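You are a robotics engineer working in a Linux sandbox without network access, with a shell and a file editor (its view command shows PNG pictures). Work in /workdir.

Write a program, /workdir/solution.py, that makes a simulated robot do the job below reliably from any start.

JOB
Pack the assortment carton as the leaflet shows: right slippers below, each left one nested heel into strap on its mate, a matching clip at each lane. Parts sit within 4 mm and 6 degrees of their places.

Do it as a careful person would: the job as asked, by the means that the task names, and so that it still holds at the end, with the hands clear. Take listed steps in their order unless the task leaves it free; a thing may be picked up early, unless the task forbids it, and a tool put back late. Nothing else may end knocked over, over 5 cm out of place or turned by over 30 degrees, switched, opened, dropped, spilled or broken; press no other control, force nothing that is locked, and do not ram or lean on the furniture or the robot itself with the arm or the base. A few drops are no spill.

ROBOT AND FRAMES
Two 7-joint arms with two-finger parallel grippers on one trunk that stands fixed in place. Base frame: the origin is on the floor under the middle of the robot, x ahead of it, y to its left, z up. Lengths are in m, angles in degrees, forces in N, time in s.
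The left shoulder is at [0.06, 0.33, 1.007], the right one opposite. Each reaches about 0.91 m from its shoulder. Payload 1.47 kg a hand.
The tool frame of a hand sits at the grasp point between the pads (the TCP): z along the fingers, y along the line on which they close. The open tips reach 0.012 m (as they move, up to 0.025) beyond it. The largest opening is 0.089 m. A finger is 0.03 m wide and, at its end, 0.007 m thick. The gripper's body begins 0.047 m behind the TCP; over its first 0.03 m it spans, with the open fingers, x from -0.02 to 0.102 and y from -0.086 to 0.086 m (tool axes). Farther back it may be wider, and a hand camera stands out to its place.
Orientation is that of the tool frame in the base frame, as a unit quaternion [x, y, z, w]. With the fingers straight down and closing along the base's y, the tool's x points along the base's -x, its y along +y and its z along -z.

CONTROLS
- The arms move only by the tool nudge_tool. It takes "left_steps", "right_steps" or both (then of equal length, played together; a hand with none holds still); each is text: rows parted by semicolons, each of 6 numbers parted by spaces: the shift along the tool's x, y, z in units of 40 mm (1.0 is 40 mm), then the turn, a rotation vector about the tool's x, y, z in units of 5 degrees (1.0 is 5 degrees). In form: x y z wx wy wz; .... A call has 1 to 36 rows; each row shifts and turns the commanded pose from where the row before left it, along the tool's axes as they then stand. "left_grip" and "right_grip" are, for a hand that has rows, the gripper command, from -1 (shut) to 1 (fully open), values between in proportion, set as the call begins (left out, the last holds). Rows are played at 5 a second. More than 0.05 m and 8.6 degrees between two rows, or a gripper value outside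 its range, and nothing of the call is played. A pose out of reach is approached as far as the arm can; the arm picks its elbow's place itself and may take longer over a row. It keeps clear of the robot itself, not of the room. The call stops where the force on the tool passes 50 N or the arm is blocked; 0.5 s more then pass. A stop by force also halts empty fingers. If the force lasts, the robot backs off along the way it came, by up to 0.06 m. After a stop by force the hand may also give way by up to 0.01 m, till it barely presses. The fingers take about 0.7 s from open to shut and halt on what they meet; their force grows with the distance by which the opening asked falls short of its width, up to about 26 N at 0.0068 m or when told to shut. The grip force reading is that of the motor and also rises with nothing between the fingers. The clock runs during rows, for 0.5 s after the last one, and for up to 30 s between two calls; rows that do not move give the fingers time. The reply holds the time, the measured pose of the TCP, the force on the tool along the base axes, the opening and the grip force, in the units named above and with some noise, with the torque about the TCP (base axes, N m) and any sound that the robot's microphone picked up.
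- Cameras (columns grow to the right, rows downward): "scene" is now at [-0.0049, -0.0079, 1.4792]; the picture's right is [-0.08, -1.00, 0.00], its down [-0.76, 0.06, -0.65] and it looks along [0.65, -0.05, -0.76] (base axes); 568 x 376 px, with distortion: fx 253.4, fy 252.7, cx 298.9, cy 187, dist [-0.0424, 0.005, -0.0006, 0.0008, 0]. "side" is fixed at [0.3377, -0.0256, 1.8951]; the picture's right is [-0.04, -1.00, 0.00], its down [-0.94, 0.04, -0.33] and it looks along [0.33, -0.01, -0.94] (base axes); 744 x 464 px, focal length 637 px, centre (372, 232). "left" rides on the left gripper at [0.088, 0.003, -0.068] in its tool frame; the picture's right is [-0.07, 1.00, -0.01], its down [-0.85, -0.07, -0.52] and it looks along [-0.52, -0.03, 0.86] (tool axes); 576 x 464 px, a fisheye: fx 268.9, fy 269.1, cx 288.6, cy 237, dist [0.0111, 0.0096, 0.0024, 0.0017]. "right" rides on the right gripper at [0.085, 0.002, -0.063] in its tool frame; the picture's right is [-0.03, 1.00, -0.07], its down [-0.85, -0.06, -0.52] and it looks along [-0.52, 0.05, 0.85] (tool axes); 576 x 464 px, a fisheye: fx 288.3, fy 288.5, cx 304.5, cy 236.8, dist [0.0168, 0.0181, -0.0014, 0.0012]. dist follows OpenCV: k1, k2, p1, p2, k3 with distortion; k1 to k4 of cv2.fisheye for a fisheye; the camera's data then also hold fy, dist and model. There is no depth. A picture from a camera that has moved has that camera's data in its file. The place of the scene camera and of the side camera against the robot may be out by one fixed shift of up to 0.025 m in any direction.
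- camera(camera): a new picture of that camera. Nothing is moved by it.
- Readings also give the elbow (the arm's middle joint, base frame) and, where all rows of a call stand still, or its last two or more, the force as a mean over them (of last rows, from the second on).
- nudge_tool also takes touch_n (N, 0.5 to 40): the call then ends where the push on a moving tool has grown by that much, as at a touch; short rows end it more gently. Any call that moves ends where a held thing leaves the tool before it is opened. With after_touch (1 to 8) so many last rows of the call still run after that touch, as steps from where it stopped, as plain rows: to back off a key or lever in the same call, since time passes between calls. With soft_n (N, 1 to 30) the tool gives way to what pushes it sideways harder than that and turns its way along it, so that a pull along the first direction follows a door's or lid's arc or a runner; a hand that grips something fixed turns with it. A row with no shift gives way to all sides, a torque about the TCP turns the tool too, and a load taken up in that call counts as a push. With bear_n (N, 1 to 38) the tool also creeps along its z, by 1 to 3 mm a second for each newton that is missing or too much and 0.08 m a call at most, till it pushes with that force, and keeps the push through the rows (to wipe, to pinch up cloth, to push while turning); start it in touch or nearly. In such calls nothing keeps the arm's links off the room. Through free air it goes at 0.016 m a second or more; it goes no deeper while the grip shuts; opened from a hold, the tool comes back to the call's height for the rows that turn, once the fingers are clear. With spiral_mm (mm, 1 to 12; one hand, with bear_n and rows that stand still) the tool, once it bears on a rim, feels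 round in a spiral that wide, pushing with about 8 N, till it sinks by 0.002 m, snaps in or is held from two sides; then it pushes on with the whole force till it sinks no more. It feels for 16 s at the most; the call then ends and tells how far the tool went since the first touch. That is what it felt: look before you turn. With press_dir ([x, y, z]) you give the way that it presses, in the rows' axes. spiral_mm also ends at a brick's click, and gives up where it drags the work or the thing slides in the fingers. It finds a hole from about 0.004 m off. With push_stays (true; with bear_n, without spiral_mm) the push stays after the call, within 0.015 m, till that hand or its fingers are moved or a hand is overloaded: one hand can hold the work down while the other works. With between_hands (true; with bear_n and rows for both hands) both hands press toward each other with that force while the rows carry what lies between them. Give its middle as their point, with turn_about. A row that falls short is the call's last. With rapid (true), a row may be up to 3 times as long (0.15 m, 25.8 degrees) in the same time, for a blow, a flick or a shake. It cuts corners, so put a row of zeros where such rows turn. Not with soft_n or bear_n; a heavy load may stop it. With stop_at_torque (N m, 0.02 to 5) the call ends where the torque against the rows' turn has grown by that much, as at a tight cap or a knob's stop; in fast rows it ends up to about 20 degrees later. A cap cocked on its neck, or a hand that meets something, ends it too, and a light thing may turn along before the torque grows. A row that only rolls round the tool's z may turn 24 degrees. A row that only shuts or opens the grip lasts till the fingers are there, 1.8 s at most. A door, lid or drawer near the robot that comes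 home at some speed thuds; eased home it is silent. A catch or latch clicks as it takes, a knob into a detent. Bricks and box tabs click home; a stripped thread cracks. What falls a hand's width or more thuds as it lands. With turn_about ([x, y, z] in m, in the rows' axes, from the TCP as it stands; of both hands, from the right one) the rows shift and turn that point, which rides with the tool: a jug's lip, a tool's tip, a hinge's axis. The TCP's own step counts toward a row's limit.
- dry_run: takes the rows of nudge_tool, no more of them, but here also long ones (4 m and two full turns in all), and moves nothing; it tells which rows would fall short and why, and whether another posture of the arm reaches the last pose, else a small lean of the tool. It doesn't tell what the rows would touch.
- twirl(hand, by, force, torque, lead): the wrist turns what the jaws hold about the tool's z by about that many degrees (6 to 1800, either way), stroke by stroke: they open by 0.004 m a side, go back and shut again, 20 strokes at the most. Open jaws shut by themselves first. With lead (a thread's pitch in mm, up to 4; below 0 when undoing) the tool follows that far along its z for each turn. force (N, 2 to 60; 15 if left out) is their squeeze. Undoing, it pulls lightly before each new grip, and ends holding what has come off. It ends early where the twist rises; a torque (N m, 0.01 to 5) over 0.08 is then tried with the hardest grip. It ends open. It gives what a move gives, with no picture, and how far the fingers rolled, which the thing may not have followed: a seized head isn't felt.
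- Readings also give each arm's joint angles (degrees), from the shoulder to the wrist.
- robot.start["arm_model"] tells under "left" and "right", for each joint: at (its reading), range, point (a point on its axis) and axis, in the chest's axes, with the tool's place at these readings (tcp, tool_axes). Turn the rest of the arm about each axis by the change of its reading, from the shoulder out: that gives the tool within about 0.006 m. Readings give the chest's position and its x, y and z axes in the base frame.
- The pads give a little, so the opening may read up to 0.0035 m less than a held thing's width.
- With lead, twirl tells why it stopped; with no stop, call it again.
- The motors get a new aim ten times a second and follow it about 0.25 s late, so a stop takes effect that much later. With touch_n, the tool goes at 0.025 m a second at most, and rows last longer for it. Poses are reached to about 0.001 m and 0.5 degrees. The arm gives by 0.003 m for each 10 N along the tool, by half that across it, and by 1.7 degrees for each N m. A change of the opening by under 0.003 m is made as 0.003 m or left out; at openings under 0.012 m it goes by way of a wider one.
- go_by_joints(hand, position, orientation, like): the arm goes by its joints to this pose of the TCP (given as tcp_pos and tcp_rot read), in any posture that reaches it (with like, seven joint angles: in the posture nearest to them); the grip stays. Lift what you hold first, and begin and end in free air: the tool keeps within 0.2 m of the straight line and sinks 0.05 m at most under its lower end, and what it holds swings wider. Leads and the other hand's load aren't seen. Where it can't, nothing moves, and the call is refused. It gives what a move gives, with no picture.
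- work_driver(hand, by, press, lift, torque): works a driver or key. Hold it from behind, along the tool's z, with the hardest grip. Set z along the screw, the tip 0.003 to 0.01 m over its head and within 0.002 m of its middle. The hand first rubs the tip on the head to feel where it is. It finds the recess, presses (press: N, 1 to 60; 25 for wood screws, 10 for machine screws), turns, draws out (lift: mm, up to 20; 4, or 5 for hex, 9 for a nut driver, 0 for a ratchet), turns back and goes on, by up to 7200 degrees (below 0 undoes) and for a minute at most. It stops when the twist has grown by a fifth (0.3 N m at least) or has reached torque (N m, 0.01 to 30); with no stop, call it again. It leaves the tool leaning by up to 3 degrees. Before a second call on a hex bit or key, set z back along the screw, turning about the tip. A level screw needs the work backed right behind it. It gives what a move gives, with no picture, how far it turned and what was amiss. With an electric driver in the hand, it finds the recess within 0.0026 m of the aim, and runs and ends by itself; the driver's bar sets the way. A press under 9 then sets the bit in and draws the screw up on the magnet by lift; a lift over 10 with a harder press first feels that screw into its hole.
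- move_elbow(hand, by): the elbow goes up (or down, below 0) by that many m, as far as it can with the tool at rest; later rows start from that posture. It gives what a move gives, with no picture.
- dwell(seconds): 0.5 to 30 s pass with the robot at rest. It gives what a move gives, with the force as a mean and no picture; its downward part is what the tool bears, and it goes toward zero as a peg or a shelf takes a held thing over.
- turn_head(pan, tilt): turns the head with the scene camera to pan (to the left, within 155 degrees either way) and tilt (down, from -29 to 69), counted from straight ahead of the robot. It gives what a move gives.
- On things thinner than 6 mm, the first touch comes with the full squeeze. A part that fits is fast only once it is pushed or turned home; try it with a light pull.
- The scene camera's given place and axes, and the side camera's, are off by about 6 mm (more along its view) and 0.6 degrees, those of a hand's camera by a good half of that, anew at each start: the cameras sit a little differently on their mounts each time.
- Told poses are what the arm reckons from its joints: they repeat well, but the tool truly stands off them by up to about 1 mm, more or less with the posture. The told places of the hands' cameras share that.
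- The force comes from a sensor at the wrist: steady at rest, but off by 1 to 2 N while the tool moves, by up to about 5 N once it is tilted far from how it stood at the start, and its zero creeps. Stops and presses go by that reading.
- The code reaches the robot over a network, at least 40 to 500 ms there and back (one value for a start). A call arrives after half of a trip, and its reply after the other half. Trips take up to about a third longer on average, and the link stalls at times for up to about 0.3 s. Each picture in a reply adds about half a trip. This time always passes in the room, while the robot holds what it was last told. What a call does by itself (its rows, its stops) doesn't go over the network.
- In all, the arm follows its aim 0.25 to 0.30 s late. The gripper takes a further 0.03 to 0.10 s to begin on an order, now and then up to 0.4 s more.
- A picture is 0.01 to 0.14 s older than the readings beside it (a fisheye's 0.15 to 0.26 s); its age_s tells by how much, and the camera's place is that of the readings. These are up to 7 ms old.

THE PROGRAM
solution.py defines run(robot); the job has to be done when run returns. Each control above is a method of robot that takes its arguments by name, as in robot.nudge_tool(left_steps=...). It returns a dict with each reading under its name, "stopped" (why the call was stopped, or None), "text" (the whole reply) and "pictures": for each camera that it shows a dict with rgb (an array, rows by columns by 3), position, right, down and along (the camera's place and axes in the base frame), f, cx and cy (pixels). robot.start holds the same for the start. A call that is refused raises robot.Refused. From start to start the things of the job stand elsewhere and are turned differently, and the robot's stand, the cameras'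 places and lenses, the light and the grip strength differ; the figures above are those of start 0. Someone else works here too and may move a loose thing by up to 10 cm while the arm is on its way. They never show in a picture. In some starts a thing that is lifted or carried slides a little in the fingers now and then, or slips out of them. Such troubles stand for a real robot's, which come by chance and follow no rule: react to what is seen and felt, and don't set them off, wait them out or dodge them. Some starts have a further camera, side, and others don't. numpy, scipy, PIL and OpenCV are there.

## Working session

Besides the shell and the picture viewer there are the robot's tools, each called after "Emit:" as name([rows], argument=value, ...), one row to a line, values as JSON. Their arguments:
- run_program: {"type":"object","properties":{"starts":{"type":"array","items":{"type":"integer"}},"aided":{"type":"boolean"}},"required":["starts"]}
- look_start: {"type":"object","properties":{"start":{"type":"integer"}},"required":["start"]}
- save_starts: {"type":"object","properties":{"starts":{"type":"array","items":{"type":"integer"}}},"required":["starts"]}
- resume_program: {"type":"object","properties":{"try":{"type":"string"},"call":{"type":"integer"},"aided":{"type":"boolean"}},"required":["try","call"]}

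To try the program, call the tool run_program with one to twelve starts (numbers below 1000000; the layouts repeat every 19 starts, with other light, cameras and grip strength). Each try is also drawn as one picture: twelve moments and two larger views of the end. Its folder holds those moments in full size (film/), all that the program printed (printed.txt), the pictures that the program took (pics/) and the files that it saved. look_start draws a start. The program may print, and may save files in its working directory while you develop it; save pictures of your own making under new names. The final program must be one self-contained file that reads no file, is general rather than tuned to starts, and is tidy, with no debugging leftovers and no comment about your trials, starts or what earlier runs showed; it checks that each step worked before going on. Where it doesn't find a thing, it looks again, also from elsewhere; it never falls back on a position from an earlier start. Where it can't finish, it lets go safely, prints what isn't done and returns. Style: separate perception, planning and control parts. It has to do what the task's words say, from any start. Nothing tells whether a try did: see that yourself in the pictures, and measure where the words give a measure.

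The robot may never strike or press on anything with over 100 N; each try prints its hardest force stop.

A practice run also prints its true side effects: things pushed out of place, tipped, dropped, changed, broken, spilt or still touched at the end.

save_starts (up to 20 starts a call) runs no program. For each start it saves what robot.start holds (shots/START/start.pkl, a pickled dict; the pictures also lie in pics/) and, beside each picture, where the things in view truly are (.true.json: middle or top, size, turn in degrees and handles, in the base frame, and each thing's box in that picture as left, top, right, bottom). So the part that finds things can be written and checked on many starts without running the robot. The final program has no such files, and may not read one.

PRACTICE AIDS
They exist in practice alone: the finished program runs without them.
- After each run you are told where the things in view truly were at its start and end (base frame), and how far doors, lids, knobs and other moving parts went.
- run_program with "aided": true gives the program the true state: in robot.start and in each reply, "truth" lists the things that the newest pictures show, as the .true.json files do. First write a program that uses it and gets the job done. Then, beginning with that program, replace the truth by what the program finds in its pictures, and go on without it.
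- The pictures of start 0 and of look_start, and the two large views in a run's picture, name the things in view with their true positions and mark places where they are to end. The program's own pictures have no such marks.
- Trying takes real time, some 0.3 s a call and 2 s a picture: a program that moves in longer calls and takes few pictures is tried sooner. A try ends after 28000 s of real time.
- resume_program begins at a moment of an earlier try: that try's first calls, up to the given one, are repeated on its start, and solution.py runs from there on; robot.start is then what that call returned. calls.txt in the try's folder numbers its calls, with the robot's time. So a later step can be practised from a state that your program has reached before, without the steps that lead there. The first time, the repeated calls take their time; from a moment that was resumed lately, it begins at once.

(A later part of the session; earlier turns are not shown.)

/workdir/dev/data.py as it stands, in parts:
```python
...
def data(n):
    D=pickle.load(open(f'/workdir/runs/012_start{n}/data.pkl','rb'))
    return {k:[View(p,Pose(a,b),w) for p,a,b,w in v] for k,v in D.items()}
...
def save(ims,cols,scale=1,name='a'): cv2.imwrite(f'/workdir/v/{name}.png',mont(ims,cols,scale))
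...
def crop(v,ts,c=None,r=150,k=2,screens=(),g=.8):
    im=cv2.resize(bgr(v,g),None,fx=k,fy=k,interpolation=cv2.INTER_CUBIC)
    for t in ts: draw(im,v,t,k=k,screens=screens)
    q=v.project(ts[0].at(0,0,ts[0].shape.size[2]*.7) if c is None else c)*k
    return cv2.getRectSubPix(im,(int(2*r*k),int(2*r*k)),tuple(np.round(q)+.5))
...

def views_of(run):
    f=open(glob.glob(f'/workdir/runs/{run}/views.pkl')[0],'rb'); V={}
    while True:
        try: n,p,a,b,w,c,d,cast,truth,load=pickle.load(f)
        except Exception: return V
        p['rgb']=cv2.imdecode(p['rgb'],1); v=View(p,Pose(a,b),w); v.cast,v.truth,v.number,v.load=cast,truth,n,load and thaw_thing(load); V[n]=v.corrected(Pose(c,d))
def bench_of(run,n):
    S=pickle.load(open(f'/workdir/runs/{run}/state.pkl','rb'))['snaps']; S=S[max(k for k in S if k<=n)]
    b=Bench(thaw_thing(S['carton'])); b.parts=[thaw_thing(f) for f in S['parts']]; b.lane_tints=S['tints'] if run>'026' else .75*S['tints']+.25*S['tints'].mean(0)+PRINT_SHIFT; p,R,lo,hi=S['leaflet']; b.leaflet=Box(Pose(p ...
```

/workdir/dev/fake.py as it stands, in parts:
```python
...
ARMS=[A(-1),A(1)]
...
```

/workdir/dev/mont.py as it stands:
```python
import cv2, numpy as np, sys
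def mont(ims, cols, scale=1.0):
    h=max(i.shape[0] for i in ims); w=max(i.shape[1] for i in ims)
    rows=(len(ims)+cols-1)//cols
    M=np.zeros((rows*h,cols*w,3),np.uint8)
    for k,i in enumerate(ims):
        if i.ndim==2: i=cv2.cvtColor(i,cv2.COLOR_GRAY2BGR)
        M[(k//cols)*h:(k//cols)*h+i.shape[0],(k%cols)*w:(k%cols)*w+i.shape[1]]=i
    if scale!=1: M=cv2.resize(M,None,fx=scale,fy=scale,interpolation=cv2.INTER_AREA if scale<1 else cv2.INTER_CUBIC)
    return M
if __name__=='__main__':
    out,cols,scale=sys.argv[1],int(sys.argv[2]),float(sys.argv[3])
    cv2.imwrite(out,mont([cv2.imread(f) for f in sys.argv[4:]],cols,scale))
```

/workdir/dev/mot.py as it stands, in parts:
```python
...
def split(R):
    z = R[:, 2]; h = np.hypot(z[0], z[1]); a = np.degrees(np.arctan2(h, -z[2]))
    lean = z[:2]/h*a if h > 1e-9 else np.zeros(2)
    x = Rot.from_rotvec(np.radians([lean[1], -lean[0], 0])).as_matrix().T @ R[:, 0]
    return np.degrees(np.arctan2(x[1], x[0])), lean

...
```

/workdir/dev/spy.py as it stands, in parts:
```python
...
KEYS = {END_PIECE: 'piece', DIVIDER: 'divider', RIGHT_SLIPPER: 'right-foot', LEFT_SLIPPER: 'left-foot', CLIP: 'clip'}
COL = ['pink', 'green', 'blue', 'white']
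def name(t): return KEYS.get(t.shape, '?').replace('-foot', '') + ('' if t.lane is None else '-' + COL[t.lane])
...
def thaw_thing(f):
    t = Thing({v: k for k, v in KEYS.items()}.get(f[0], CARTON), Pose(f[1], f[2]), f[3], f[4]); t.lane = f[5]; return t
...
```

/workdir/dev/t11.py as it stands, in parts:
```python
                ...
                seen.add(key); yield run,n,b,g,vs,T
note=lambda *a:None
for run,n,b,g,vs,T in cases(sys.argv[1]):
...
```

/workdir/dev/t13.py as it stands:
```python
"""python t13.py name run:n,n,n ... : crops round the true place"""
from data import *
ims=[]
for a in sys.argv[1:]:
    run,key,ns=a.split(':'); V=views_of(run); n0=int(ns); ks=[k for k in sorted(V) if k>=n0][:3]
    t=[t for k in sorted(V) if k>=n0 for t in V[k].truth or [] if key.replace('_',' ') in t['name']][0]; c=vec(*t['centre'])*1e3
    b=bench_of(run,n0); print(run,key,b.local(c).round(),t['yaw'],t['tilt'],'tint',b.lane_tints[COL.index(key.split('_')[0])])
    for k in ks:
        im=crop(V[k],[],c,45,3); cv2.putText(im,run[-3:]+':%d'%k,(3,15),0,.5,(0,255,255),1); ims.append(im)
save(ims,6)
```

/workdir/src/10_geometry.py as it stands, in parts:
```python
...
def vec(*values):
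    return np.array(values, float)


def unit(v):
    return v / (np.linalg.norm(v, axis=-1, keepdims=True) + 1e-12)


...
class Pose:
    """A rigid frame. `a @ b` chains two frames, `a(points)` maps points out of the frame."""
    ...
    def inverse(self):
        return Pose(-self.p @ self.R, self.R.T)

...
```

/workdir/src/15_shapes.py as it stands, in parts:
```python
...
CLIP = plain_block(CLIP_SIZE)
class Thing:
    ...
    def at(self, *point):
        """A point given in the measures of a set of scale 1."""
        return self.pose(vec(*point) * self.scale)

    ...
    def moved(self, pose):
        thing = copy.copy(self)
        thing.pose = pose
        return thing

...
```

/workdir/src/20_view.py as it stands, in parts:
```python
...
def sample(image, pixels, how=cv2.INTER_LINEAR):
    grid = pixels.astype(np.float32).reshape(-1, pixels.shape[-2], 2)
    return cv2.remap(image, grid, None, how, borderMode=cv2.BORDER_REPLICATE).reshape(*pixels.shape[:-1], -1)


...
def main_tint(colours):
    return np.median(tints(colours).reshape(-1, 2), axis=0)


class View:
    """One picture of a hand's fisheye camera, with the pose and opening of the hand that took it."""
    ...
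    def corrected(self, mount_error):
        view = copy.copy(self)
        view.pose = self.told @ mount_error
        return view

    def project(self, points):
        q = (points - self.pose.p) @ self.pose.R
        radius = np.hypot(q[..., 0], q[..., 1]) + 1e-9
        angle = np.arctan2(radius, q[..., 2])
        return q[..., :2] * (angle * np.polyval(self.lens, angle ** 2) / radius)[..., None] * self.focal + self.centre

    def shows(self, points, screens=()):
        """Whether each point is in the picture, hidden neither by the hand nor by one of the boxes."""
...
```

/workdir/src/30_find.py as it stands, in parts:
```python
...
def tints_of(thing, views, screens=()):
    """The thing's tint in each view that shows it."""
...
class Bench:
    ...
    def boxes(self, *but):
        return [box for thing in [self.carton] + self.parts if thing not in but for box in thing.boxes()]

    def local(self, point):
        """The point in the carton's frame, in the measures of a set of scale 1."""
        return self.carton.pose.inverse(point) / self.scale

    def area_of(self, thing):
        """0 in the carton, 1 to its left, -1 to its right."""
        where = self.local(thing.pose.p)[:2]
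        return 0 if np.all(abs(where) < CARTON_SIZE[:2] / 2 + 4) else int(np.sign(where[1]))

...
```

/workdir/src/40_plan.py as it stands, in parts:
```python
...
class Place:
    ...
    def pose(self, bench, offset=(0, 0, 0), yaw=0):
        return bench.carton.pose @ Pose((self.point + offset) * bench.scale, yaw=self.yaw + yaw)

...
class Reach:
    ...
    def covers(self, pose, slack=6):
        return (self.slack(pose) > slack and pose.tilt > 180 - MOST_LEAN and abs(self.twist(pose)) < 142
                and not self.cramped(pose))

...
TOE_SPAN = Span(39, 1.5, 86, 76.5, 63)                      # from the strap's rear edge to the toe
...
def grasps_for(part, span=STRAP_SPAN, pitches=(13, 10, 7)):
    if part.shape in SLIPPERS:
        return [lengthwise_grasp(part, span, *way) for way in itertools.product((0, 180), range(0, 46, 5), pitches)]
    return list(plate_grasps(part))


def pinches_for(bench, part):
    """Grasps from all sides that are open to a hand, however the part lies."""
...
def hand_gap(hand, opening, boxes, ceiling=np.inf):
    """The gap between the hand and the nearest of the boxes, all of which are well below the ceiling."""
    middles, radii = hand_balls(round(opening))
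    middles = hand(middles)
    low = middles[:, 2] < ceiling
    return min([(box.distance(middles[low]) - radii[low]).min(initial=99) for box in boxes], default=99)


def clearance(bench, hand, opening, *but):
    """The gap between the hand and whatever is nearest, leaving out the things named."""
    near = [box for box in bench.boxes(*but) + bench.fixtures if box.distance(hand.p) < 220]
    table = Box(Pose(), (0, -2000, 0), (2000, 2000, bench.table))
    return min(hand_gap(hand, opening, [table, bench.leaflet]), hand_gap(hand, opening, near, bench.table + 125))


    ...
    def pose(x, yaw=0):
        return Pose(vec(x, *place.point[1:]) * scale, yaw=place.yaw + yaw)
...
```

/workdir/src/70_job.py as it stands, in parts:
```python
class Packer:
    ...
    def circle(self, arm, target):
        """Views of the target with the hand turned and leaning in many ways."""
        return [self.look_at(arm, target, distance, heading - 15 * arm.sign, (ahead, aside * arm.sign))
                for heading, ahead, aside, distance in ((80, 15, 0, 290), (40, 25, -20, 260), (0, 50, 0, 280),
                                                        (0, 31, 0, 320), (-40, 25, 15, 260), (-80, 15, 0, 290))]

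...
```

View /workdir/v/a.png

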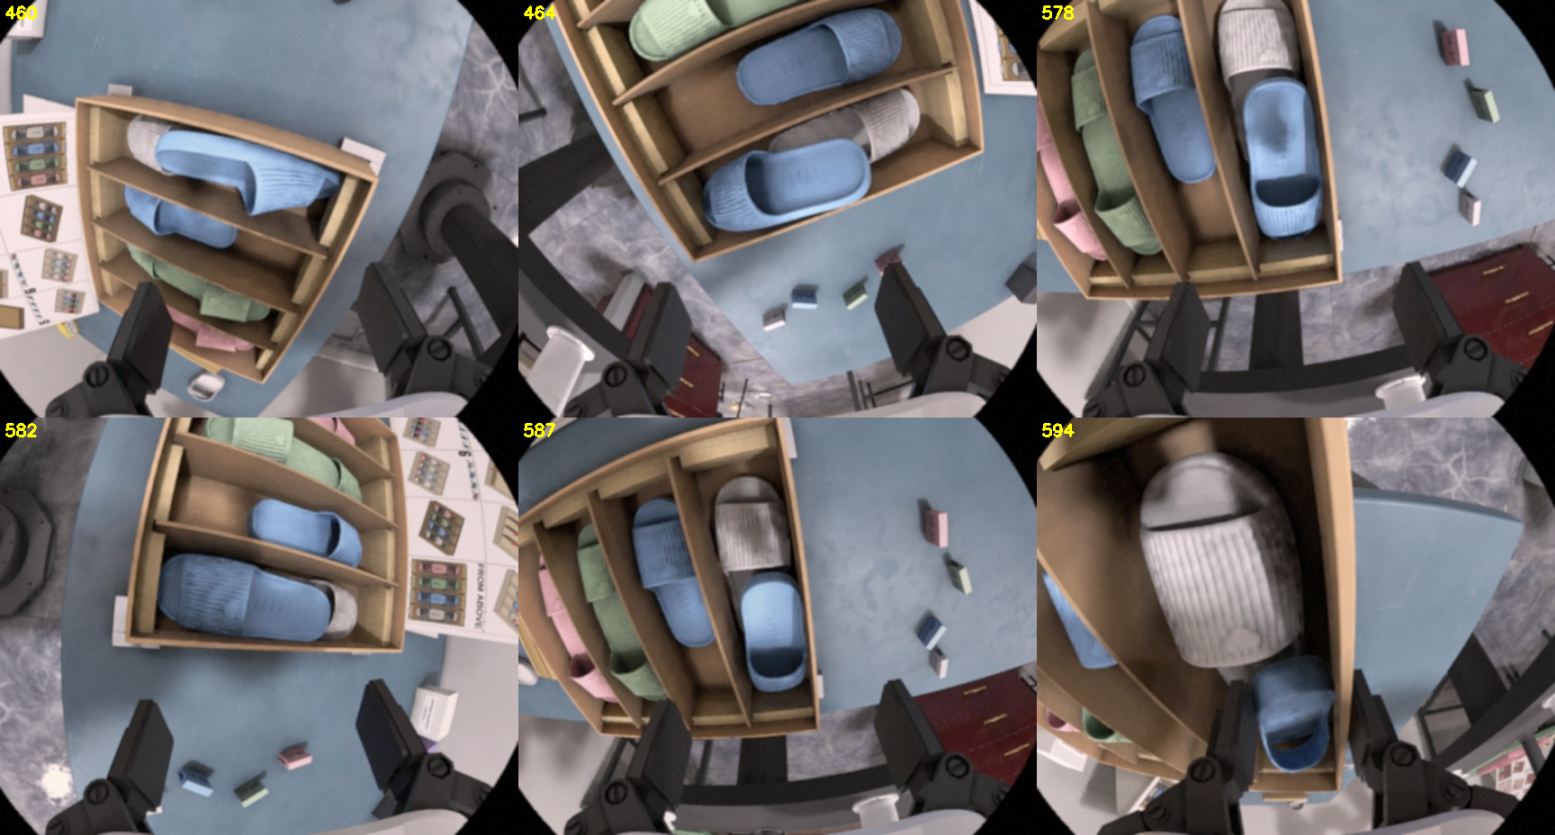

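```bash
cd /workdir && python - <<'E'
s=open('dev/data.py').read()
a=s.index('def views_of'); b=s.index('def bench_of')
s=s[:a]+'''class Lazy(dict):
    def __getitem__(s,k):
        n,p,a,b,w,c,d,cast,truth,load=dict.__getitem__(s,k); p=dict(p)
        p['rgb']=cv2.imdecode(p['rgb'],1); v=View(p,Pose(a,b),w); v.cast,v.truth,v.number,v.load=cast,truth,n,load and thaw_thing(load); return v.corrected(Pose(c,d))
    def truth(s,k): return dict.__getitem__(s,k)[8] or []
def views_of(run):
    f=open(glob.glob(f'/workdir/runs/{run}/views.pkl')[0],'rb'); V=Lazy()
    while True:
        try: r=pickle.load(f)
        except Exception: return V
        V[r[0]]=r
def quiet():
    global note
    note=lambda *a:None
'''+s[b:]
open('dev/data.py','w').write(s)
E
sed -i 's/for t in V\[k\].truth or \[\] if key/for t in V.truth(k) if key/' dev/t13.py; sed -i 's/^note=lambda \*a:None/quiet()/' dev/t11.py; cd dev; python t13.py 031_start125:pink_size:605 031_start129:pink_size:740 031_start130:pink_size:880 031_start130:blue_size:1114 031_start134:pink_size:711 031_start134:blue_size:905 031_start129:green_size:1018 031_start125:blue_size:956; df -h /workdir | tail -1
```

```text
031_start125 pink_size [-108.  -49.   16.] 120.0 180 tint [-0.   0.3]
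031_start129 pink_size [-138.  111.   66.] 85.0 0 tint [0.  0.3]
031_start130 pink_size [  28. -281.   13.] 41.0 0 tint [0.  0.3]
031_start130 blue_size [-109.  -47.   36.] -96.0 82 tint [-0.4  0.4]
031_start134 pink_size [-108. -135.   20.] -4.0 90 tint [0.  0.3]
031_start134 blue_size [-94. -21.  48.] -81.0 164 tint [-0.4  0.4]
031_start129 green_size [-102.  -38.   42.] -49.0 117 tint [-0.3  0.2]
031_start125 blue_size [-138.  -35.   66.] 86.0 0 tint [-0.5  0.4]
/dev/vda        252G  7.1G   75G   9% /
```

View /workdir/v/a.png

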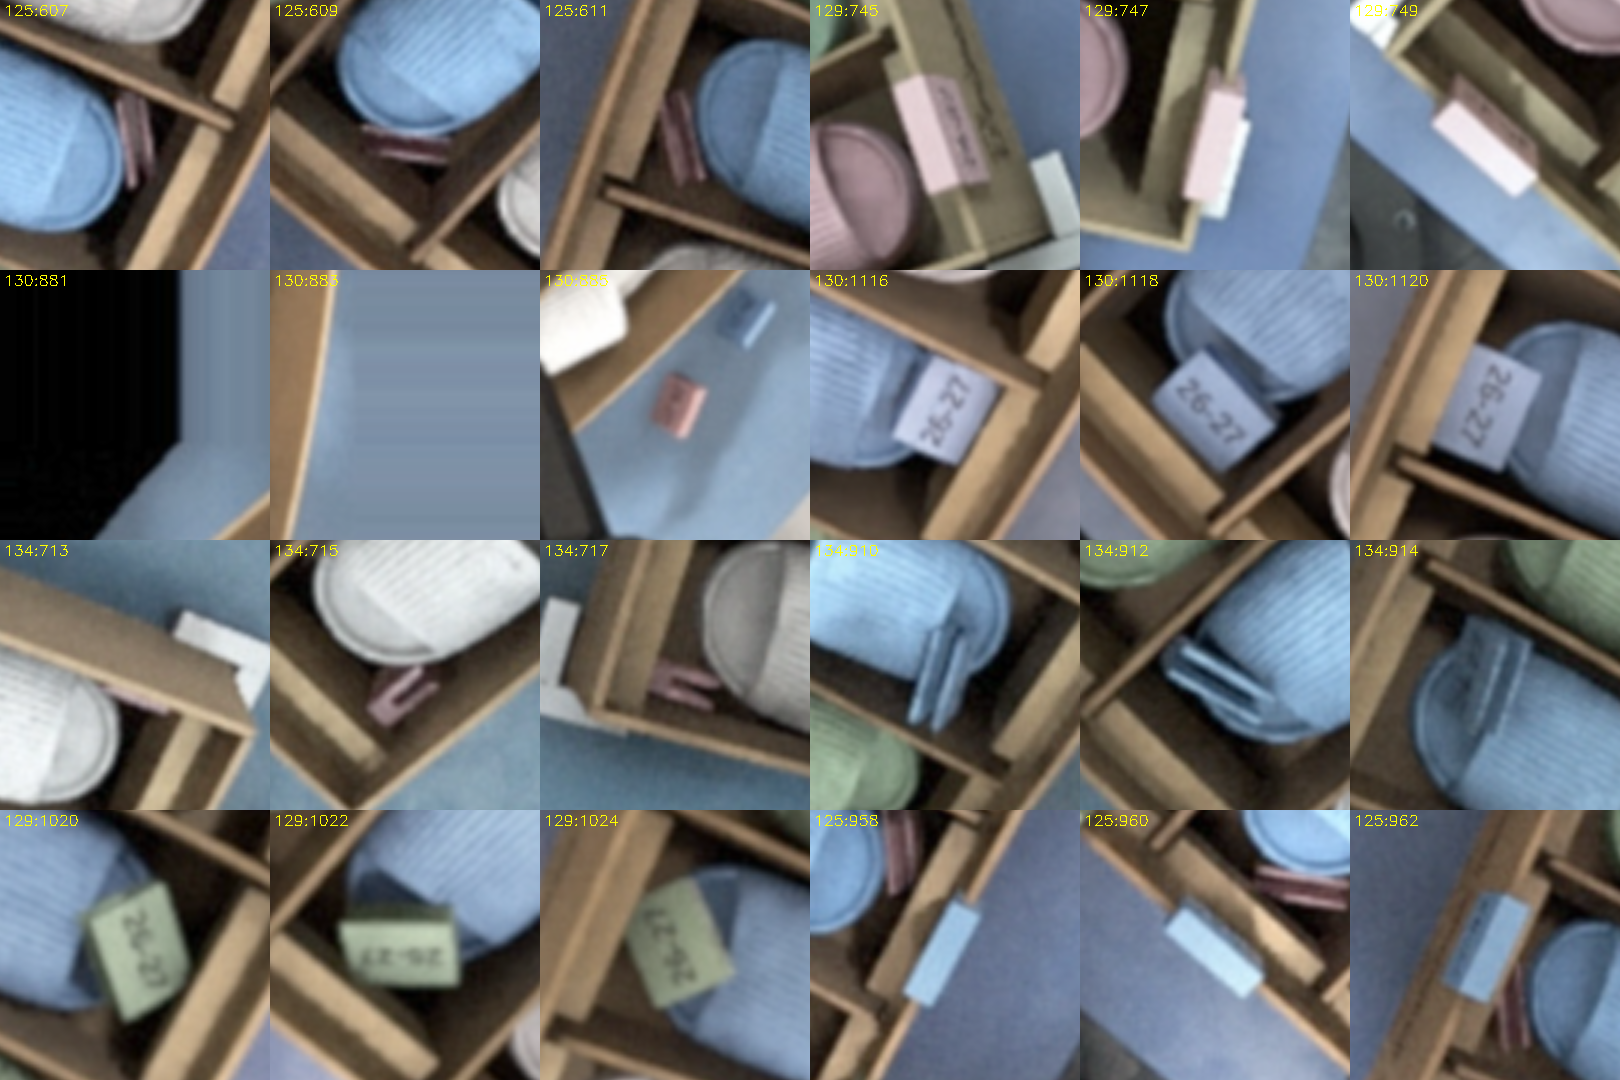

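```bash
cd /workdir && ./seg 031_start126 716 860 130 | grep -v "carton \|cands\|^0\.\|==\|track" | head -24; grep BAD runs/031_start127/log.txt; for s in 124 125 126 127 128 129 130 134; do grep "MISS\|TROUBLE" runs/031_start$s/log.txt | grep -v "slipped" | head -5 | sed "s/^/$s /" | cut -c1-110; done; ./seg 031_start124 320 336 150 | grep -v "carton \|cands\|^0\."; ./seg 031_start130 172 182 150 | grep -v "carton \|cands\|^0\."; grep -A12 "survey -1" runs/031_start130/log.txt | grep "survey\|clip" | cut -c1-60
```

```text
716|1658 votes -0.15 -0.19
716|1658 confirm clip-white 0.81 [-75 -238 5] [0 -1 -0] y31 - 3
716|1658 carry right lay_aside lean 0 w32 gcost 10 cost 137 [-29 -434 5] 117 t90
721|1685 grip w32.0/23 [9 39 3 96 -3 45 73] twist -71 slack 128
724|1692 load clip-white w32.0/22 assumed - own t90
742|1744 votes -0.04 -0.32
742|1744 confirm clip-white 0.79 [-40 -443 5] [-0 -1 -0] y120 - 3
742|1744 carry right lay_aside lean 0 w32 gcost 10 cost 150 [-34 -451 5] 27 t90
747|1765 grip w32.0/23 [-17 47 14 83 -13 52 -29] twist 37 slack 88
750|1772 load clip-white w32.0/23 assumed - own t90
752|1778 felt [0.2 -0.4 -2.2] [-0.1 0.1 -0.1] 1 True
769|1823 votes -0.13 -0.49
769|1823 confirm clip-white 0.80 [-39 -442 5] [-0 -1 0] y30 - 3
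769|1823 carry right lay_aside lean 30 w32 gcost 38 cost 83 [-40 -439 -0] 177 t0
774|1844 grip w32.0/23 [-13 39 15 101 -61 40 -74] twist 126 slack 161
778|1856 load clip-white w32.0/24 assumed - own t0
796|1906 votes -0.84 -0.86
796|1906 confirm clip-white 0.75 [-40 -441 12] [0 0 -1] y-0 - 3
796|1906 carry right lay_aside lean 30 w32 gcost 38 cost 202 [-39 -427 5] -3 t90
801|1933 grip w32.0/23 [-31 55 20 73 13 64 66] twist -82 slack 61
804|1940 load clip-white w32.0/22 assumed - own t90
822|1991 votes -0.27 0.59
822|1991 confirm clip-white 0.83 [-39 -439 5] [0 1 0] y-0 - 3
822|1991 carry right lay_aside lean 60 w32 gcost 53 cost 62 [-40 -439 -0] 177 t0
   left-white [-2.7 -2.4 -2.1] d4.2 a0.1 BAD
124 150|326 MISS None [-0.9 0.2 6.2] [35. 60. -2. 51. -7. 57. 34.]
124 335|712 TROUBLE the fingers did not find the part
124 391|855 MISS None [-1.8 -0.5 4.6] [36. 48. -3. 60. -16. 68. 36.]
124 618|1637 TROUBLE the fingers met something on their way down
124 638|1712 TROUBLE the fingers met something on their way down
125 1256|3470 TROUBLE the part is not where it should be
125 1271|3513 TROUBLE no hand can take the part
125 1368|3890 TROUBLE the part is not where it should be
125 1382|3932 TROUBLE no hand can take the part
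125 1728|5071 TROUBLE no hand can take the part
127 157|331 TROUBLE the part is not where it should be
127 366|878 TROUBLE the fingers did not find the part
127 450|1124 MISS None [-4.3 -0.8 4.3] [-40. 56. 32. 76. -29. 21. -5.]
128 584|1277 MISS None [-3.5 -0.3 -3.1] [21. 15. -47. 99. 11. 70. -9.]
129 823|2498 MISS it fell short [0.1 -1.5 -0.3] [175. -74. -89. 51. -94. 85. 72.]
129 823|2498 TROUBLE the left hand did not get where it was sent
130 152|352 MISS None [-3.8 -1. 10.9] [34. 58. 4. 53. -12. 56. 36.]
130 170|389 MISS None [-4.4 -0. 8.5] [31. 44. -0. 78. -13. 40. 34.]
130 181|411 TROUBLE the fingers did not find the part
130 1286|3535 MISS it fell short [0.3 -1.6 0.4] [-175. -71. 89. 51. 89. 96. -83.]
130 1286|3535 TROUBLE the right hand did not get where it was sent
134 856|2243 TROUBLE no hand can take the part
134 2574|8047 MISS it fell short [9.3 -10.5 0.3] [-175. -79. 88. 53. 84. 88. 47.]
134 2574|8047 TROUBLE the right hand did not get where it was sent
134 2757|8667 TROUBLE no hand can take the part
320|688 track right-blue 0.74 [1 -0.5 -0 ] t0 T[-0.5 -0.8 -0 ] y0.3 t0
320|688 drift [1 -0.5] 1.6 [-1.2 -0.6] 4.8
327|696 track right-blue 0.75 [-1.3 0.1 -0 ] t0 T[-0.7 -1.1 -0 ] y-0.2 t0
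327|696 at [0.1 1.3 -0 ] 0.1
327|696 == right slipper 4
327|696 carry right put_slipper lean 0 w52 gcost 2 cost 4 [-20 -109 4] -90 t0
329|700 track right-white 0.76 [-0.2 -0.1 0 ] t0 T[0.3 -0.5 -0.3] y0.3 t0
332|707 felt [0.4 -0.6 -0.8] [-0.4 -0 0.1] 1 False
334|711 grip w40.5/0 [-1 45 -12 86 -2 53 16] twist -11 slack 95
335|712 TROUBLE the fingers did not find the part
336|714 == right slipper 4
174|394 track divider 0.76 [-0.2 -0.2 -0 ] t0 T[0.2 -0.4 -0.4] y0.3 t0
174|394 at [0.2 0.2 -0 ] 0.4
174|394 == right slipper 1
174|394 carry left put_slipper lean 0 w54 gcost 2 cost 18 [-40 114 14] -90 t8
176|398 track right-pink 0.79 [0.6 0.9 -0 ] t0 T[-1.4 -1.8 -0.8] y0.1 t0
178|405 felt [1.3 0.6 -2 ] [0.1 0.1 -0.2] 0 False
180|408 grip w42.2/0 [-2 28 -6 112 19 42 -12] twist 6 slack 188
181|411 TROUBLE the fingers did not find the part
182|413 == right slipper 1
46|94 survey -1
   clip-white 0.78 [501. -393. 743.] -
   clip-green 0.71 [869. -360. 743.] T[0.4 0.1 0. ] y0.1 t0
   clip-blue 0.68 [762. -375. 743.] T[0.9 -0.4 0. ] y0.5 t0
55|118 survey 1
870|2146 survey -1
   clip-white 0.73 [690. -383. 743.] -
   clip-blue 0.71 [762. -375. 743.] T[1.3 -0.4 0. ] y-0.6 t0
   clip-green 0.68 [868. -360. 743.] T[0.6 -0.2 -0. ] y0.3 t
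879|2170 survey 1
879|2170 == clip of lane 1
885|2195 cands clip-pink
894|2223 cands clip-pink
1063|2788 survey -1
   clip-pink 0.80 [690. -383. 743.] T[0.7 -0.3 0. ] y-0.1 t0
   clip-white 0.77 [501. -393. 743.] -
   clip-blue 0.75 [762. -375. 743.] T[0.9 -0.5 0. ] y-0.3 t0
   clip-green 0.72 [869. -360. 743.] T[0.4 -0.2 0. ] y0.2 t0
1072|2812 survey 1
1072|2812 == clip of lane 1
1072|2812 carry right put_clip lean 0 w10 gcost 0 cost 0 [-1
1075|2828 track clip-pink 0.81 [0.1 -0.6 -0. ] t0 T[0.6 0.3 
1081|2844 load clip-pink w9.9/27 assumed T[0.4 -0.2 -0.2] y0
1501|4233 survey -1
1510|4257 survey 1
1510|4257 == clip of lane 3
1517|4283 cands clip-blue
1525|4309 cands clip-blue
1532|4334 cands clip-blue
1719|4976 survey -1
1728|5003 survey 1
1728|5003 == clip of lane 3
1735|5028 cands clip-blue
1744|5056 cands clip-blue
1751|5082 cands clip-blue
```

```bash
cd /workdir && grep -A17 VERDICT runs/031_start127/log.txt | grep "right-\|left-" | paste - -; ./seg 031_start127 660 810 150 | grep "white\| at \|mate\|carry\|TROUBLE" | grep -v "cands\|clip" | head -20; ./seg 031_start124 336 352 150 | grep confirm;  ./seg 031_start130 182 200 150 | grep confirm; cat > dev/t14.py <<'E'
from data import *
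V=views_of('031_start126'); ims=[]
for n in (716,769,796,822):
    b=bench_of('031_start126',n); c=[p for p in b.parts if p.shape is CLIP and p.lane==3][0]
    for k in [k for k in sorted(V) if k<=n][-4:]:
        v=V[k]; im=crop(v,[],c.middle,45,3); q=(v.project(c.pose.p)-v.project(c.middle))*3+135; cv2.circle(im,tuple(q.astype(int)),3,(0,0,255),-1); ims.append(im)
V=views_of('031_start130'); b=bench_of('031_start130',1072)
for lane in (0,3):
    c=[p for p in b.parts if p.shape is CLIP and p.lane==lane][0]
    for k in [k for k in sorted(V) if k<=46][-4:]: ims.append(crop(V[k],[],c.middle,27,5))
    print(tints_of(c,[V[k] for k in sorted(V) if k<=46][-4:]))
print(b.lane_tints)
save(ims,8,.75)
E
cd dev; python t14.py
```

```text
   right-pink [0.6 -1. -1.5] d1.8 a2.1	   right-green [-0.6 -1.7 -1.5] d2.3 a0.1
   right-blue [-2.1 -0.5 -1.5] d2.6 a1.1	   right-white [-3.4 -0.2 -1.5] d3.7 a3.1
   left-pink [0.9 -0.2 -2.1] d2.3 a1.9	   left-green [0.4 1.2 -2.1] d2.4 a1.9
   left-blue [-0.7 -0.5 -2.1] d2.3 a0.1	   left-white [-2.7 -2.4 -2.1] d4.2 a0.1 BAD
660|1636 mate [-0.3 1.2 -17 ] 1.1
660|1636 at [0.1 -0 -0 ] 1.0
660|1636 carry left put_slipper lean 5 w79 gcost 5 cost 14 [5 32 63] 0 t0
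663|1643 track left-white 0.72 [1.8 0.6 0 ] t0 T[1.1 -0.6 -1.3] y-0.1 t0
670|1660 load left-white w67.2/6 assumed T[3.5 -0.8 -0.5] y0.4 t2 own t0
679|1672 track left-white 0.76 [3.2 -0.7 0 ] t0 T[2.1 0.6 -1.5] y-0.5 t0
679|1672 track right-white 0.84 [0.6 -0.4 0 ] t0 T[-0.8 0.4 -1.4] y0.3 t0
679|1672 mate [-1.8 1.2 -17 ] 0.1
679|1672 track left-white 0.76 [0 -0 0] t0 T[2.1 0.6 -1.6] y-0.5 t0
679|1672 at [40.8 140.3 40 ] -89.1
679|1672 carry right nest_slipper lean 0 w54 gcost 0 cost 2 [-34 -114 22] 90 t0
682|1681 track left-white 0.71 [1.2 1 0 ] t0 T[0.9 -0.4 -1.6] y-0.6 t0
689|1697 load left-white w44.0/7 assumed T[0.2 -5.8 1.5] y-0.4 t3 own t0
703|1722 track left-white 0.74 [3 -1.7 -0 ] t0 T[1.2 -3 -2.1] y-0.4 t0
703|1722 track right-white 0.67 [0.2 1.2 -0 ] t0 T[-0.3 0.3 -1.4] y-0.2 t0
703|1722 mate [-0.6 0.9 -17 ] 1.5
703|1722 track left-white 0.74 [-0 -0 -0] t0 T[1.2 -3 -2 ] y-0.4 t0
703|1722 at [1.6 2.8 -0 ] -1.3
705|1726 carry right shift lean 0 w54 gcost 0 cost 0 [-34 -114 22] 90 t0
707|1730 track left-white 0.79 [0.7 -0.2 0 ] t0 T[0.5 -2.7 -2 ] y-0.2 t0
351|762 confirm right-white 0.78 [-33 -502 23] [0 0 1] y-21 T[0.2 -1.1 0 ] y0.0 t0 3
197|462 confirm right-pink 0.78 [-133 503 23] [0 -0 1] y13 T[-0.9 -1.1 -0.4] y-0.2 t0 0
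[[-0.1  0.3]
 [ 0.   0.2]
 [-0.1  0.3]]
[[-0.2  0.3]]
[[ 0.   0.3]
 [-0.3  0.1]
 [-0.4  0.4]
 [-0.2  0.2]]
```

View /workdir/v/a.png

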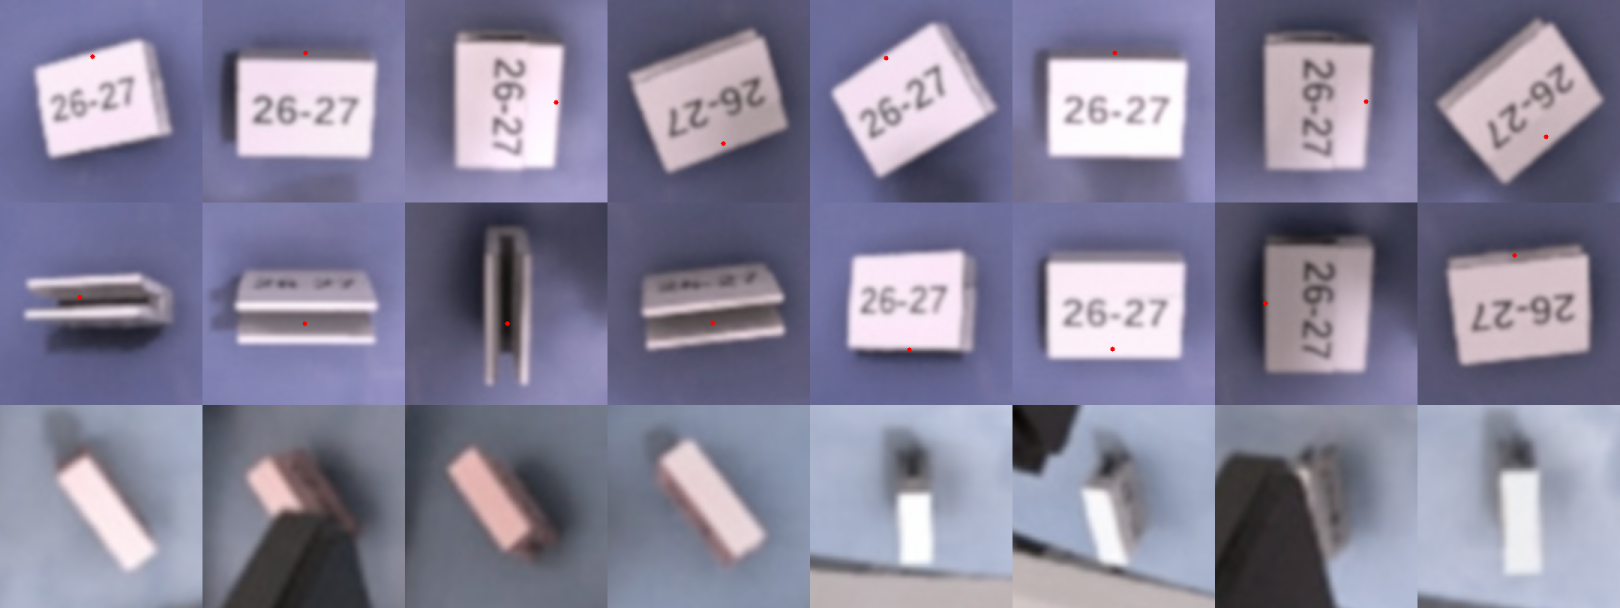

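```bash
cd /workdir && cat > dev/t15.py <<'E'
from data import *
import re
quiet(); out=[]
for d in sorted(glob.glob('/workdir/runs/02[2-7]*')+glob.glob('/workdir/runs/03*')):
    run=d.split('/')[-1]
    try: L=open(d+'/log.txt').read(); V=views_of(run); b=bench_of(run,70)
    except Exception as e: continue
    ns=[int(m) for m in re.findall(r'(\d+)\|\d+ survey',L)][:2]
    if len(ns)<2: continue
    for n,area in zip(ns,(-1,1)):
        vs=[V[k] for k in [k for k in sorted(V) if k<=n][-4:]]; T=[t for v in vs for t in v.truth or []]
        for p in b.parts:
            if p.shape.lit or b.area_of(p)!=area: continue
            t=[t for t in T if KEYS[p.shape] in t['name'] and np.linalg.norm(vec(*t['centre'])*1e3-p.middle)<10]
            lane=[i for i,c in enumerate(COL) if c in t[0]['name']][0] if t else 3 if T else p.lane
            S=[]
            for v in vs:
                if p.shape is CLIP:
                    side=np.sign(p.pose.inverse(v.pose.p)[1]); f=abs(unit(p.pose.inverse(v.pose.p))[1])
                    top=np.array([p.at(x,y,25) for x in np.linspace(-11,11,8) for y in (-2,0,2)]); sd=np.array([p.at(x,5*side,z) for x in np.linspace(-11,11,8) for z in (6,12,19)])
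                    S.append([f]+[sample(v.image,v.project(P[v.shows(P,b.boxes(p))])) if v.shows(P,b.boxes(p)).sum()>10 else None for P in (top,sd)]+[v.cast])
            out.append((run,KEYS[p.shape],lane,b.lane_tints,tints_of(p,vs,b.boxes(p)),S))
pickle.dump(out,open('/tmp/col.pkl','wb')); print(len(out))
E
cat > dev/t12.py <<'E'
from data import *
from fake import ARMS
b=bench_of('031_start124',466); part=[p for p in b.parts if p.shape is LEFT_SLIPPER and p.lane==2][0]
for nm,G in (('strap',grasps_for(part)),('toe',grasps_for(part,TOE_SPAN)),('pinch',list(pinches_for(b,part)))):
    r=sorted(((clearance(b,part.pose@g.local,g.entry,part),g) for g in G),key=lambda x:-x[0])[:4]
    for c,g in r:
        h=part.pose@g.local; w=min([(hand_gap(h,g.entry,t.boxes()),name(t)) for t in [b.carton]+b.parts if t is not part])
        print(nm,'%.1f'%c,round(g.lean),round(g.width),round(180-h.tilt),w[1],b.local(h.p).round(),[a.reach.covers(h) for a in ARMS])
E
cd dev; python t15.py & python t12.py; wait; cd ..; ./seg 031_start125 1223 1272 130 | grep "confirm\|carry\|TROU\|votes"; ./seg 031_start134 1303 1400 130 | grep "confirm\|carry\|TROU\|votes" | head; tail -3 runs/031_start127/printed.txt; tail -2 runs/031_start127/calls.txt
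```

```text
strap -7.2 25 52 31 piece [-87. -95.  59.] [True, True]
strap -7.2 45 52 23 ? [-88. -99.  63.] [True, True]
strap -7.2 30 52 28 ? [-88. -96.  60.] [True, True]
strap -7.6 35 52 26 ? [-88. -97.  61.] [True, True]
toe -8.8 35 76 26 piece [ -92. -105.   47.] [True, True]
toe -8.9 30 76 28 piece [ -92. -104.   46.] [True, True]
toe -9.0 40 76 24 piece [ -93. -106.   48.] [True, True]
toe -9.2 45 76 23 piece [ -93. -107.   49.] [True, True]
pinch -4.9 43 50 43 divider [  -0. -106.   77.] [np.False_, np.False_]
pinch -4.9 43 50 43 divider [  -0. -106.   77.] [np.False_, np.False_]
pinch -5.1 43 50 43 divider [  -1. -110.   73.] [np.False_, np.False_]
pinch -5.1 43 50 43 divider [  -1. -110.   73.] [np.False_, np.False_]
472
1225|3357 TROUBLE the part has slipped out of the fingers
1251|3443 votes -0.03 0.22
1251|3443 confirm clip-white 0.62 [-134 -157 9] [0.5 0.1 0.9] y-5 - 3
1254|3462 carry left lay_aside lean 30 w31 gcost 46 cost 91 [-37 459 0] 34 t0
1256|3470 TROUBLE the part is not where it should be
1271|3513 votes 1.10
1271|3513 confirm clip-white 0.59 [-135 -157 5] [0.3 0.1 0.9] y-6 - 3
1271|3513 votes 0.44 -0.11
1271|3513 confirm clip-white 0.65 [-137 -156 0] [-0.1 -0.1 1 ] y176 - 3
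1271|3513 TROUBLE no hand can take the part
1305|3730 TROUBLE the part has slipped out of the fingers
1325|3793 votes 0.59 0.80
1325|3793 confirm clip-white 0.53 [-143 -110 66] [-0.1 0.3 0.9] y84 - 3
1340|3843 votes 0.10
1355|3899 votes 0.04 0.08 0.20 -0.08
1355|3899 votes -0.13 -0.08
1355|3899 confirm clip-white 0.36 [-219 155 84] [-0.9 -0.4 0.1] y6 - 3
1355|3899 votes 0.27 -1.24
1355|3899 confirm clip-white 0.40 [-136 157 23] [-1 -0.1 0.3] y161 - 3
1364|3930 votes
The carton is packed.
807 1941.7 s nudge_tool
808 1941.8 s camera
```

```bash
cd /workdir && cat > dev/t16.py <<'E'
from data import *
from scipy.optimize import linear_sum_assignment as lsa
D=pickle.load(open('/tmp/col.pkl','rb'))
def est(S,how):
    r=[]
    for f,top,sd,cast in S:
        if top is not None and 't' in how and ('u' not in how or np.median(top.max(-1))<235): r.append(main_tint(top)-cast)
        if sd is not None and 's' in how and f>.25: r.append(main_tint(sd)-cast)
    return np.array(r)
for how in ('slipper','old','t','tu','s','ts','tus'):
    M=[];miss=[];R=collections.defaultdict(list);G=collections.defaultdict(list)
    for run,k,lane,LT,old,S in D:
        if (k=='clip')==(how=='slipper'): continue
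        e=old if how in('old','slipper') else est(S,how)
        if not len(e): continue
        e=np.median(e,0); d=np.linalg.norm(LT-e,axis=1); M.append((round(np.delete(d,lane).min()-d[lane],3).item(),run[-3:],lane)); miss.append(d[lane]); R[lane].append(e-LT[lane]); G[run].append((lane,d**2))
    J=[]
    for run,g in G.items():
        if how!='slipper' and sorted(l for l,_ in g)==[0,1,2,3]:
            C=np.array([d for _,d in sorted(g,key=lambda x:x[0])]); c=[sum(C[i,p[i]] for i in range(4)) for p in itertools.permutations(range(4))]; J.append(min(c[1:])-c[0])
    print(how,len(M),sorted(M)[:6],'maxmiss %.2f'%max(miss),'joint',np.round(sorted(J)[:3],3).tolist(),len(J))
    print('    ',*['%s±%s'%(np.round(np.mean(R[l],0),2).tolist(),np.round(np.std(R[l],0),2).tolist()) for l in range(4)])
print(np.round(np.mean([d[3] for d in D],0),2).tolist())
E
cd dev; python t16.py
```

```text
slipper 320 [(0.078, '125', 2), (0.082, '130', 0), (0.086, '122', 3), (0.088, '125', 3), (0.09, '128', 3), (0.091, '128', 3)] maxmiss 0.21 joint [] 0
     [0.06, 0.01]±[0.04, 0.03] [-0.01, -0.04]±[0.02, 0.03] [-0.05, 0.02]±[0.04, 0.05] [0.02, -0.0]±[0.01, 0.03]
old 152 [(-0.015, '129', 3), (-0.005, '122', 2), (0.012, '105', 2), (0.015, '114', 1), (0.015, '124', 2), (0.016, '114', 1)] maxmiss 0.15 joint [0.033, 0.034, 0.035] 30
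     [-0.0, -0.02]±[0.03, 0.02] [0.04, -0.0]±[0.02, 0.02] [0.02, -0.05]±[0.03, 0.05] [0.02, -0.01]±[0.02, 0.04]
t 152 [(-0.039, '129', 3), (-0.005, '122', 2), (0.0, '115', 3), (0.007, '114', 1), (0.011, '105', 2), (0.011, '114', 1)] maxmiss 0.15 joint [0.033, 0.034, 0.035] 30
     [-0.01, -0.02]±[0.04, 0.02] [0.04, -0.0]±[0.02, 0.02] [0.02, -0.05]±[0.03, 0.05] [0.02, -0.01]±[0.03, 0.03]
tu 144 [(-0.039, '129', 3), (0.0, '115', 3), (0.007, '114', 1), (0.011, '105', 2), (0.011, '114', 1), (0.014, '116', 1)] maxmiss 0.15 joint [0.035, 0.037, 0.038] 25
     [0.03, -0.02]±[0.04, 0.02] [0.03, -0.01]±[0.02, 0.03] [0.02, -0.03]±[0.03, 0.04] [0.03, -0.02]±[0.02, 0.03]
s 147 [(-0.025, '115', 3), (0.089, '100', 3), (0.095, '109', 3), (0.095, '111', 1), (0.103, '105', 3), (0.107, '130', 3)] maxmiss 0.30 joint [0.051, 0.056, 0.057] 27
     [0.07, 0.04]±[0.03, 0.03] [-0.03, 0.0]±[0.03, 0.04] [-0.08, 0.08]±[0.03, 0.03] [0.01, 0.01]±[0.03, 0.05]
ts 152 [(-0.039, '129', 3), (-0.016, '115', 3), (0.036, '114', 1), (0.036, '122', 2), (0.042, '114', 1), (0.046, '116', 1)] maxmiss 0.28 joint [0.036, 0.037, 0.04] 30
     [0.02, -0.01]±[0.03, 0.02] [0.03, -0.0]±[0.02, 0.03] [0.01, -0.03]±[0.03, 0.04] [0.02, -0.0]±[0.03, 0.05]
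tus 151 [(-0.039, '129', 3), (-0.016, '115', 3), (0.036, '114', 1), (0.042, '114', 1), (0.068, '128', 1), (0.073, '105', 2)] maxmiss 0.28 joint [0.04, 0.041, 0.043] 29
     [0.04, -0.0]±[0.03, 0.03] [0.02, -0.01]±[0.02, 0.02] [-0.02, 0.01]±[0.04, 0.04] [0.02, 0.0]±[0.03, 0.05]
[[0.0, 0.31], [-0.33, 0.15], [-0.4, 0.45], [-0.2, 0.28]]
```

```bash
cd /workdir && cat > dev/t14.py <<'E'
from data import *
import re
ims=[]
for run in glob.glob('/workdir/runs/02[67]_start115')+['031_start129']:
    run=run.split('/')[-1]; V=views_of(run); b=bench_of(run,70); n=int(re.findall(r'(\d+)\|\d+ survey',open(f'/workdir/runs/{run}/log.txt').read())[0])
    c=[p for p in b.parts if p.shape is CLIP and p.lane==3][0]; print(c.pose.p,c.match,[(p.lane,p.pose.p.round()) for p in b.parts if p.shape is CLIP])
    for k in [k for k in sorted(V) if k<=n][-4:]: ims.append(crop(V[k],[c],c.middle,40,3.5))
save(ims,6,.9)
E
cd dev; python t14.py
```

```text
[ 550.  -337.4  735.3] 0.7186934333556889 [(0, array([ 617., -370.,  735.])), (1, array([ 680., -374.,  735.])), (3, array([ 550., -337.,  735.])), (2, array([ 871., -282.,  735.]))]
[ 550.  -337.4  735.1] 0.7414409662631647 [(1, array([ 680., -374.,  735.])), (0, array([ 617., -370.,  735.])), (3, array([ 550., -337.,  735.])), (2, array([ 796., -249.,  735.]))]
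[ 897.7 -263.4  743.1] 0.7868221770087646 [(3, array([ 898., -263.,  743.])), (0, array([ 650., -346.,  743.])), (1, array([ 690., -366.,  743.])), (2, array([578., 111., 743.]))]
```

View /workdir/v/a.png

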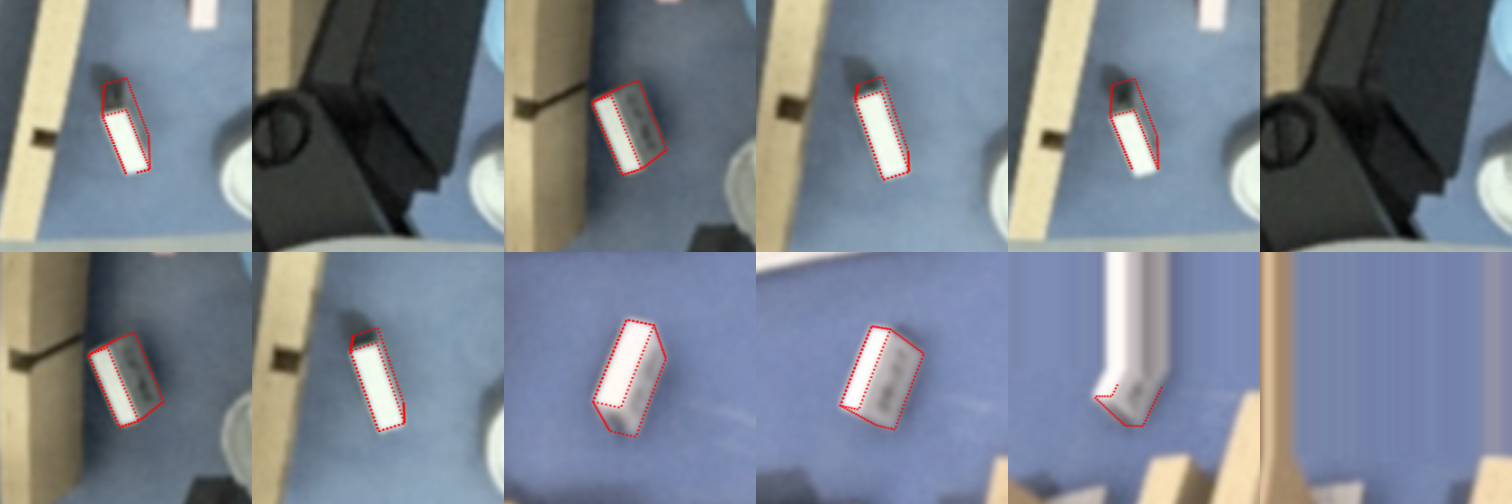

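```bash
cd /workdir && grep -m2 -A11 " survey" runs/031_start129/log.txt | grep "survey\|clip" | cut -c1-70; for d in runs/02[2-7]* runs/03*; do awk '/ survey/{n++} /== far/{exit} n&&/clip-/{printf "%s:%s ", substr($1,6,1), $2}' $d/log.txt; echo -n "| "; done | fold -w 220; echo; cat > dev/t14.py <<'E'
from data import *
import re
ims=[];run='031_start129'
V=views_of(run); b=bench_of(run,70); ns=[int(n) for n in re.findall(r'(\d+)\|\d+ survey',open(f'/workdir/runs/{run}/log.txt').read())]
c=[p for p in b.parts if p.shape is CLIP and p.lane==2][0]
for k in [k for k in sorted(V) if k<=ns[1]][-4:]: ims.append(crop(V[k],[c],c.middle,40,3.5,b.boxes(c)))
c=c.moved(Pose((588,-366,b.table),yaw=175))
for k in [k for k in sorted(V) if k<=ns[0]][-4:]: ims.append(crop(V[k],[],c.middle,40,3.5))
save(ims,4,.9)
E
cd dev; python t14.py
```

```text
46|108 survey -1
   clip-white 0.79 [898. -263. 743.] -
   clip-pink 0.76 [650. -346. 743.] T[-0.1 0.2 0.8] y0.1 t0
   clip-green 0.73 [690. -366. 743.] T[0.8 -0.1 0.8] y-0.6 t0
55|136 survey 1
   clip-blue 0.54 [578. 111. 743.] T[-41.9 475.4 0.8] y-1.2 t0
p:0.71 w:0.69 g:0.68 | p:0.76 b:0.75 w:0.72 g:0.70 | p:0.80 g:0.76 w:0.72 b:0.71 | p:0.84 w:0.78 g:0.69 | w:0.62 g:0.62 p:0.62 b:0.57 | p:0.74 g:0.73 b:0.69 w:0.67 | w:0.82 p:0.79 g:0.75 b:0.66 | g:0.74 p:0.70 w:0.68 b:0
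.67 | p:0.85 w:0.77 g:0.72 b:0.71 | p:0.64 g:0.62 w:0.62 b:0.57 | w:0.81 g:0.79 p:0.76 b:0.72 | p:0.77 w:0.71 g:0.67 b:0.66 | | | | | p:0.84 w:0.80 g:0.69 | p:0.70 w:0.68 g:0.67 b:0.64 | p:0.73 g:0.68 w:0.67 b:0.64 | p:0
.83 w:0.74 b:0.74 g:0.72 | | w:0.81 b:0.76 g:0.76 | w:0.86 b:0.74 g:0.73 p:0.69 | w:0.79 g:0.71 p:0.68 b:0.65 | p:0.76 g:0.75 w:0.72 b:0.60 | w:0.83 b:0.78 g:0.77 | w:0.87 g:0.75 b:0.74 p:0.71 | w:0.75 g:0.71 p:0.67 b:0.
65 | g:0.80 p:0.78 w:0.74 b:0.69 | p:0.78 w:0.75 b:0.70 g:0.69 | p:0.75 b:0.70 g:0.67 w:0.64 | p:0.69 g:0.60 w:0.58 b:0.58 | p:0.72 g:0.68 w:0.67 | w:0.79 p:0.77 g:0.76 b:0.74 | p:0.75 w:0.73 g:0.72 | b:0.75 w:0.70 p:0.6
8 g:0.67 | p:0.75 w:0.74 g:0.72 b:0.69 | p:0.81 g:0.74 w:0.72 b:0.66 | w:0.87 p:0.80 g:0.71 b:0.64 | p:0.79 g:0.79 b:0.75 w:0.71 | p:0.82 b:0.75 w:0.75 g:0.67 | p:0.79 w:0.73 b:0.71 g:0.69 | w:0.79 p:0.76 g:0.73 b:0.54 |
 w:0.78 g:0.71 b:0.68 | p:0.77 w:0.75 b:0.73 g:0.72 | 
```

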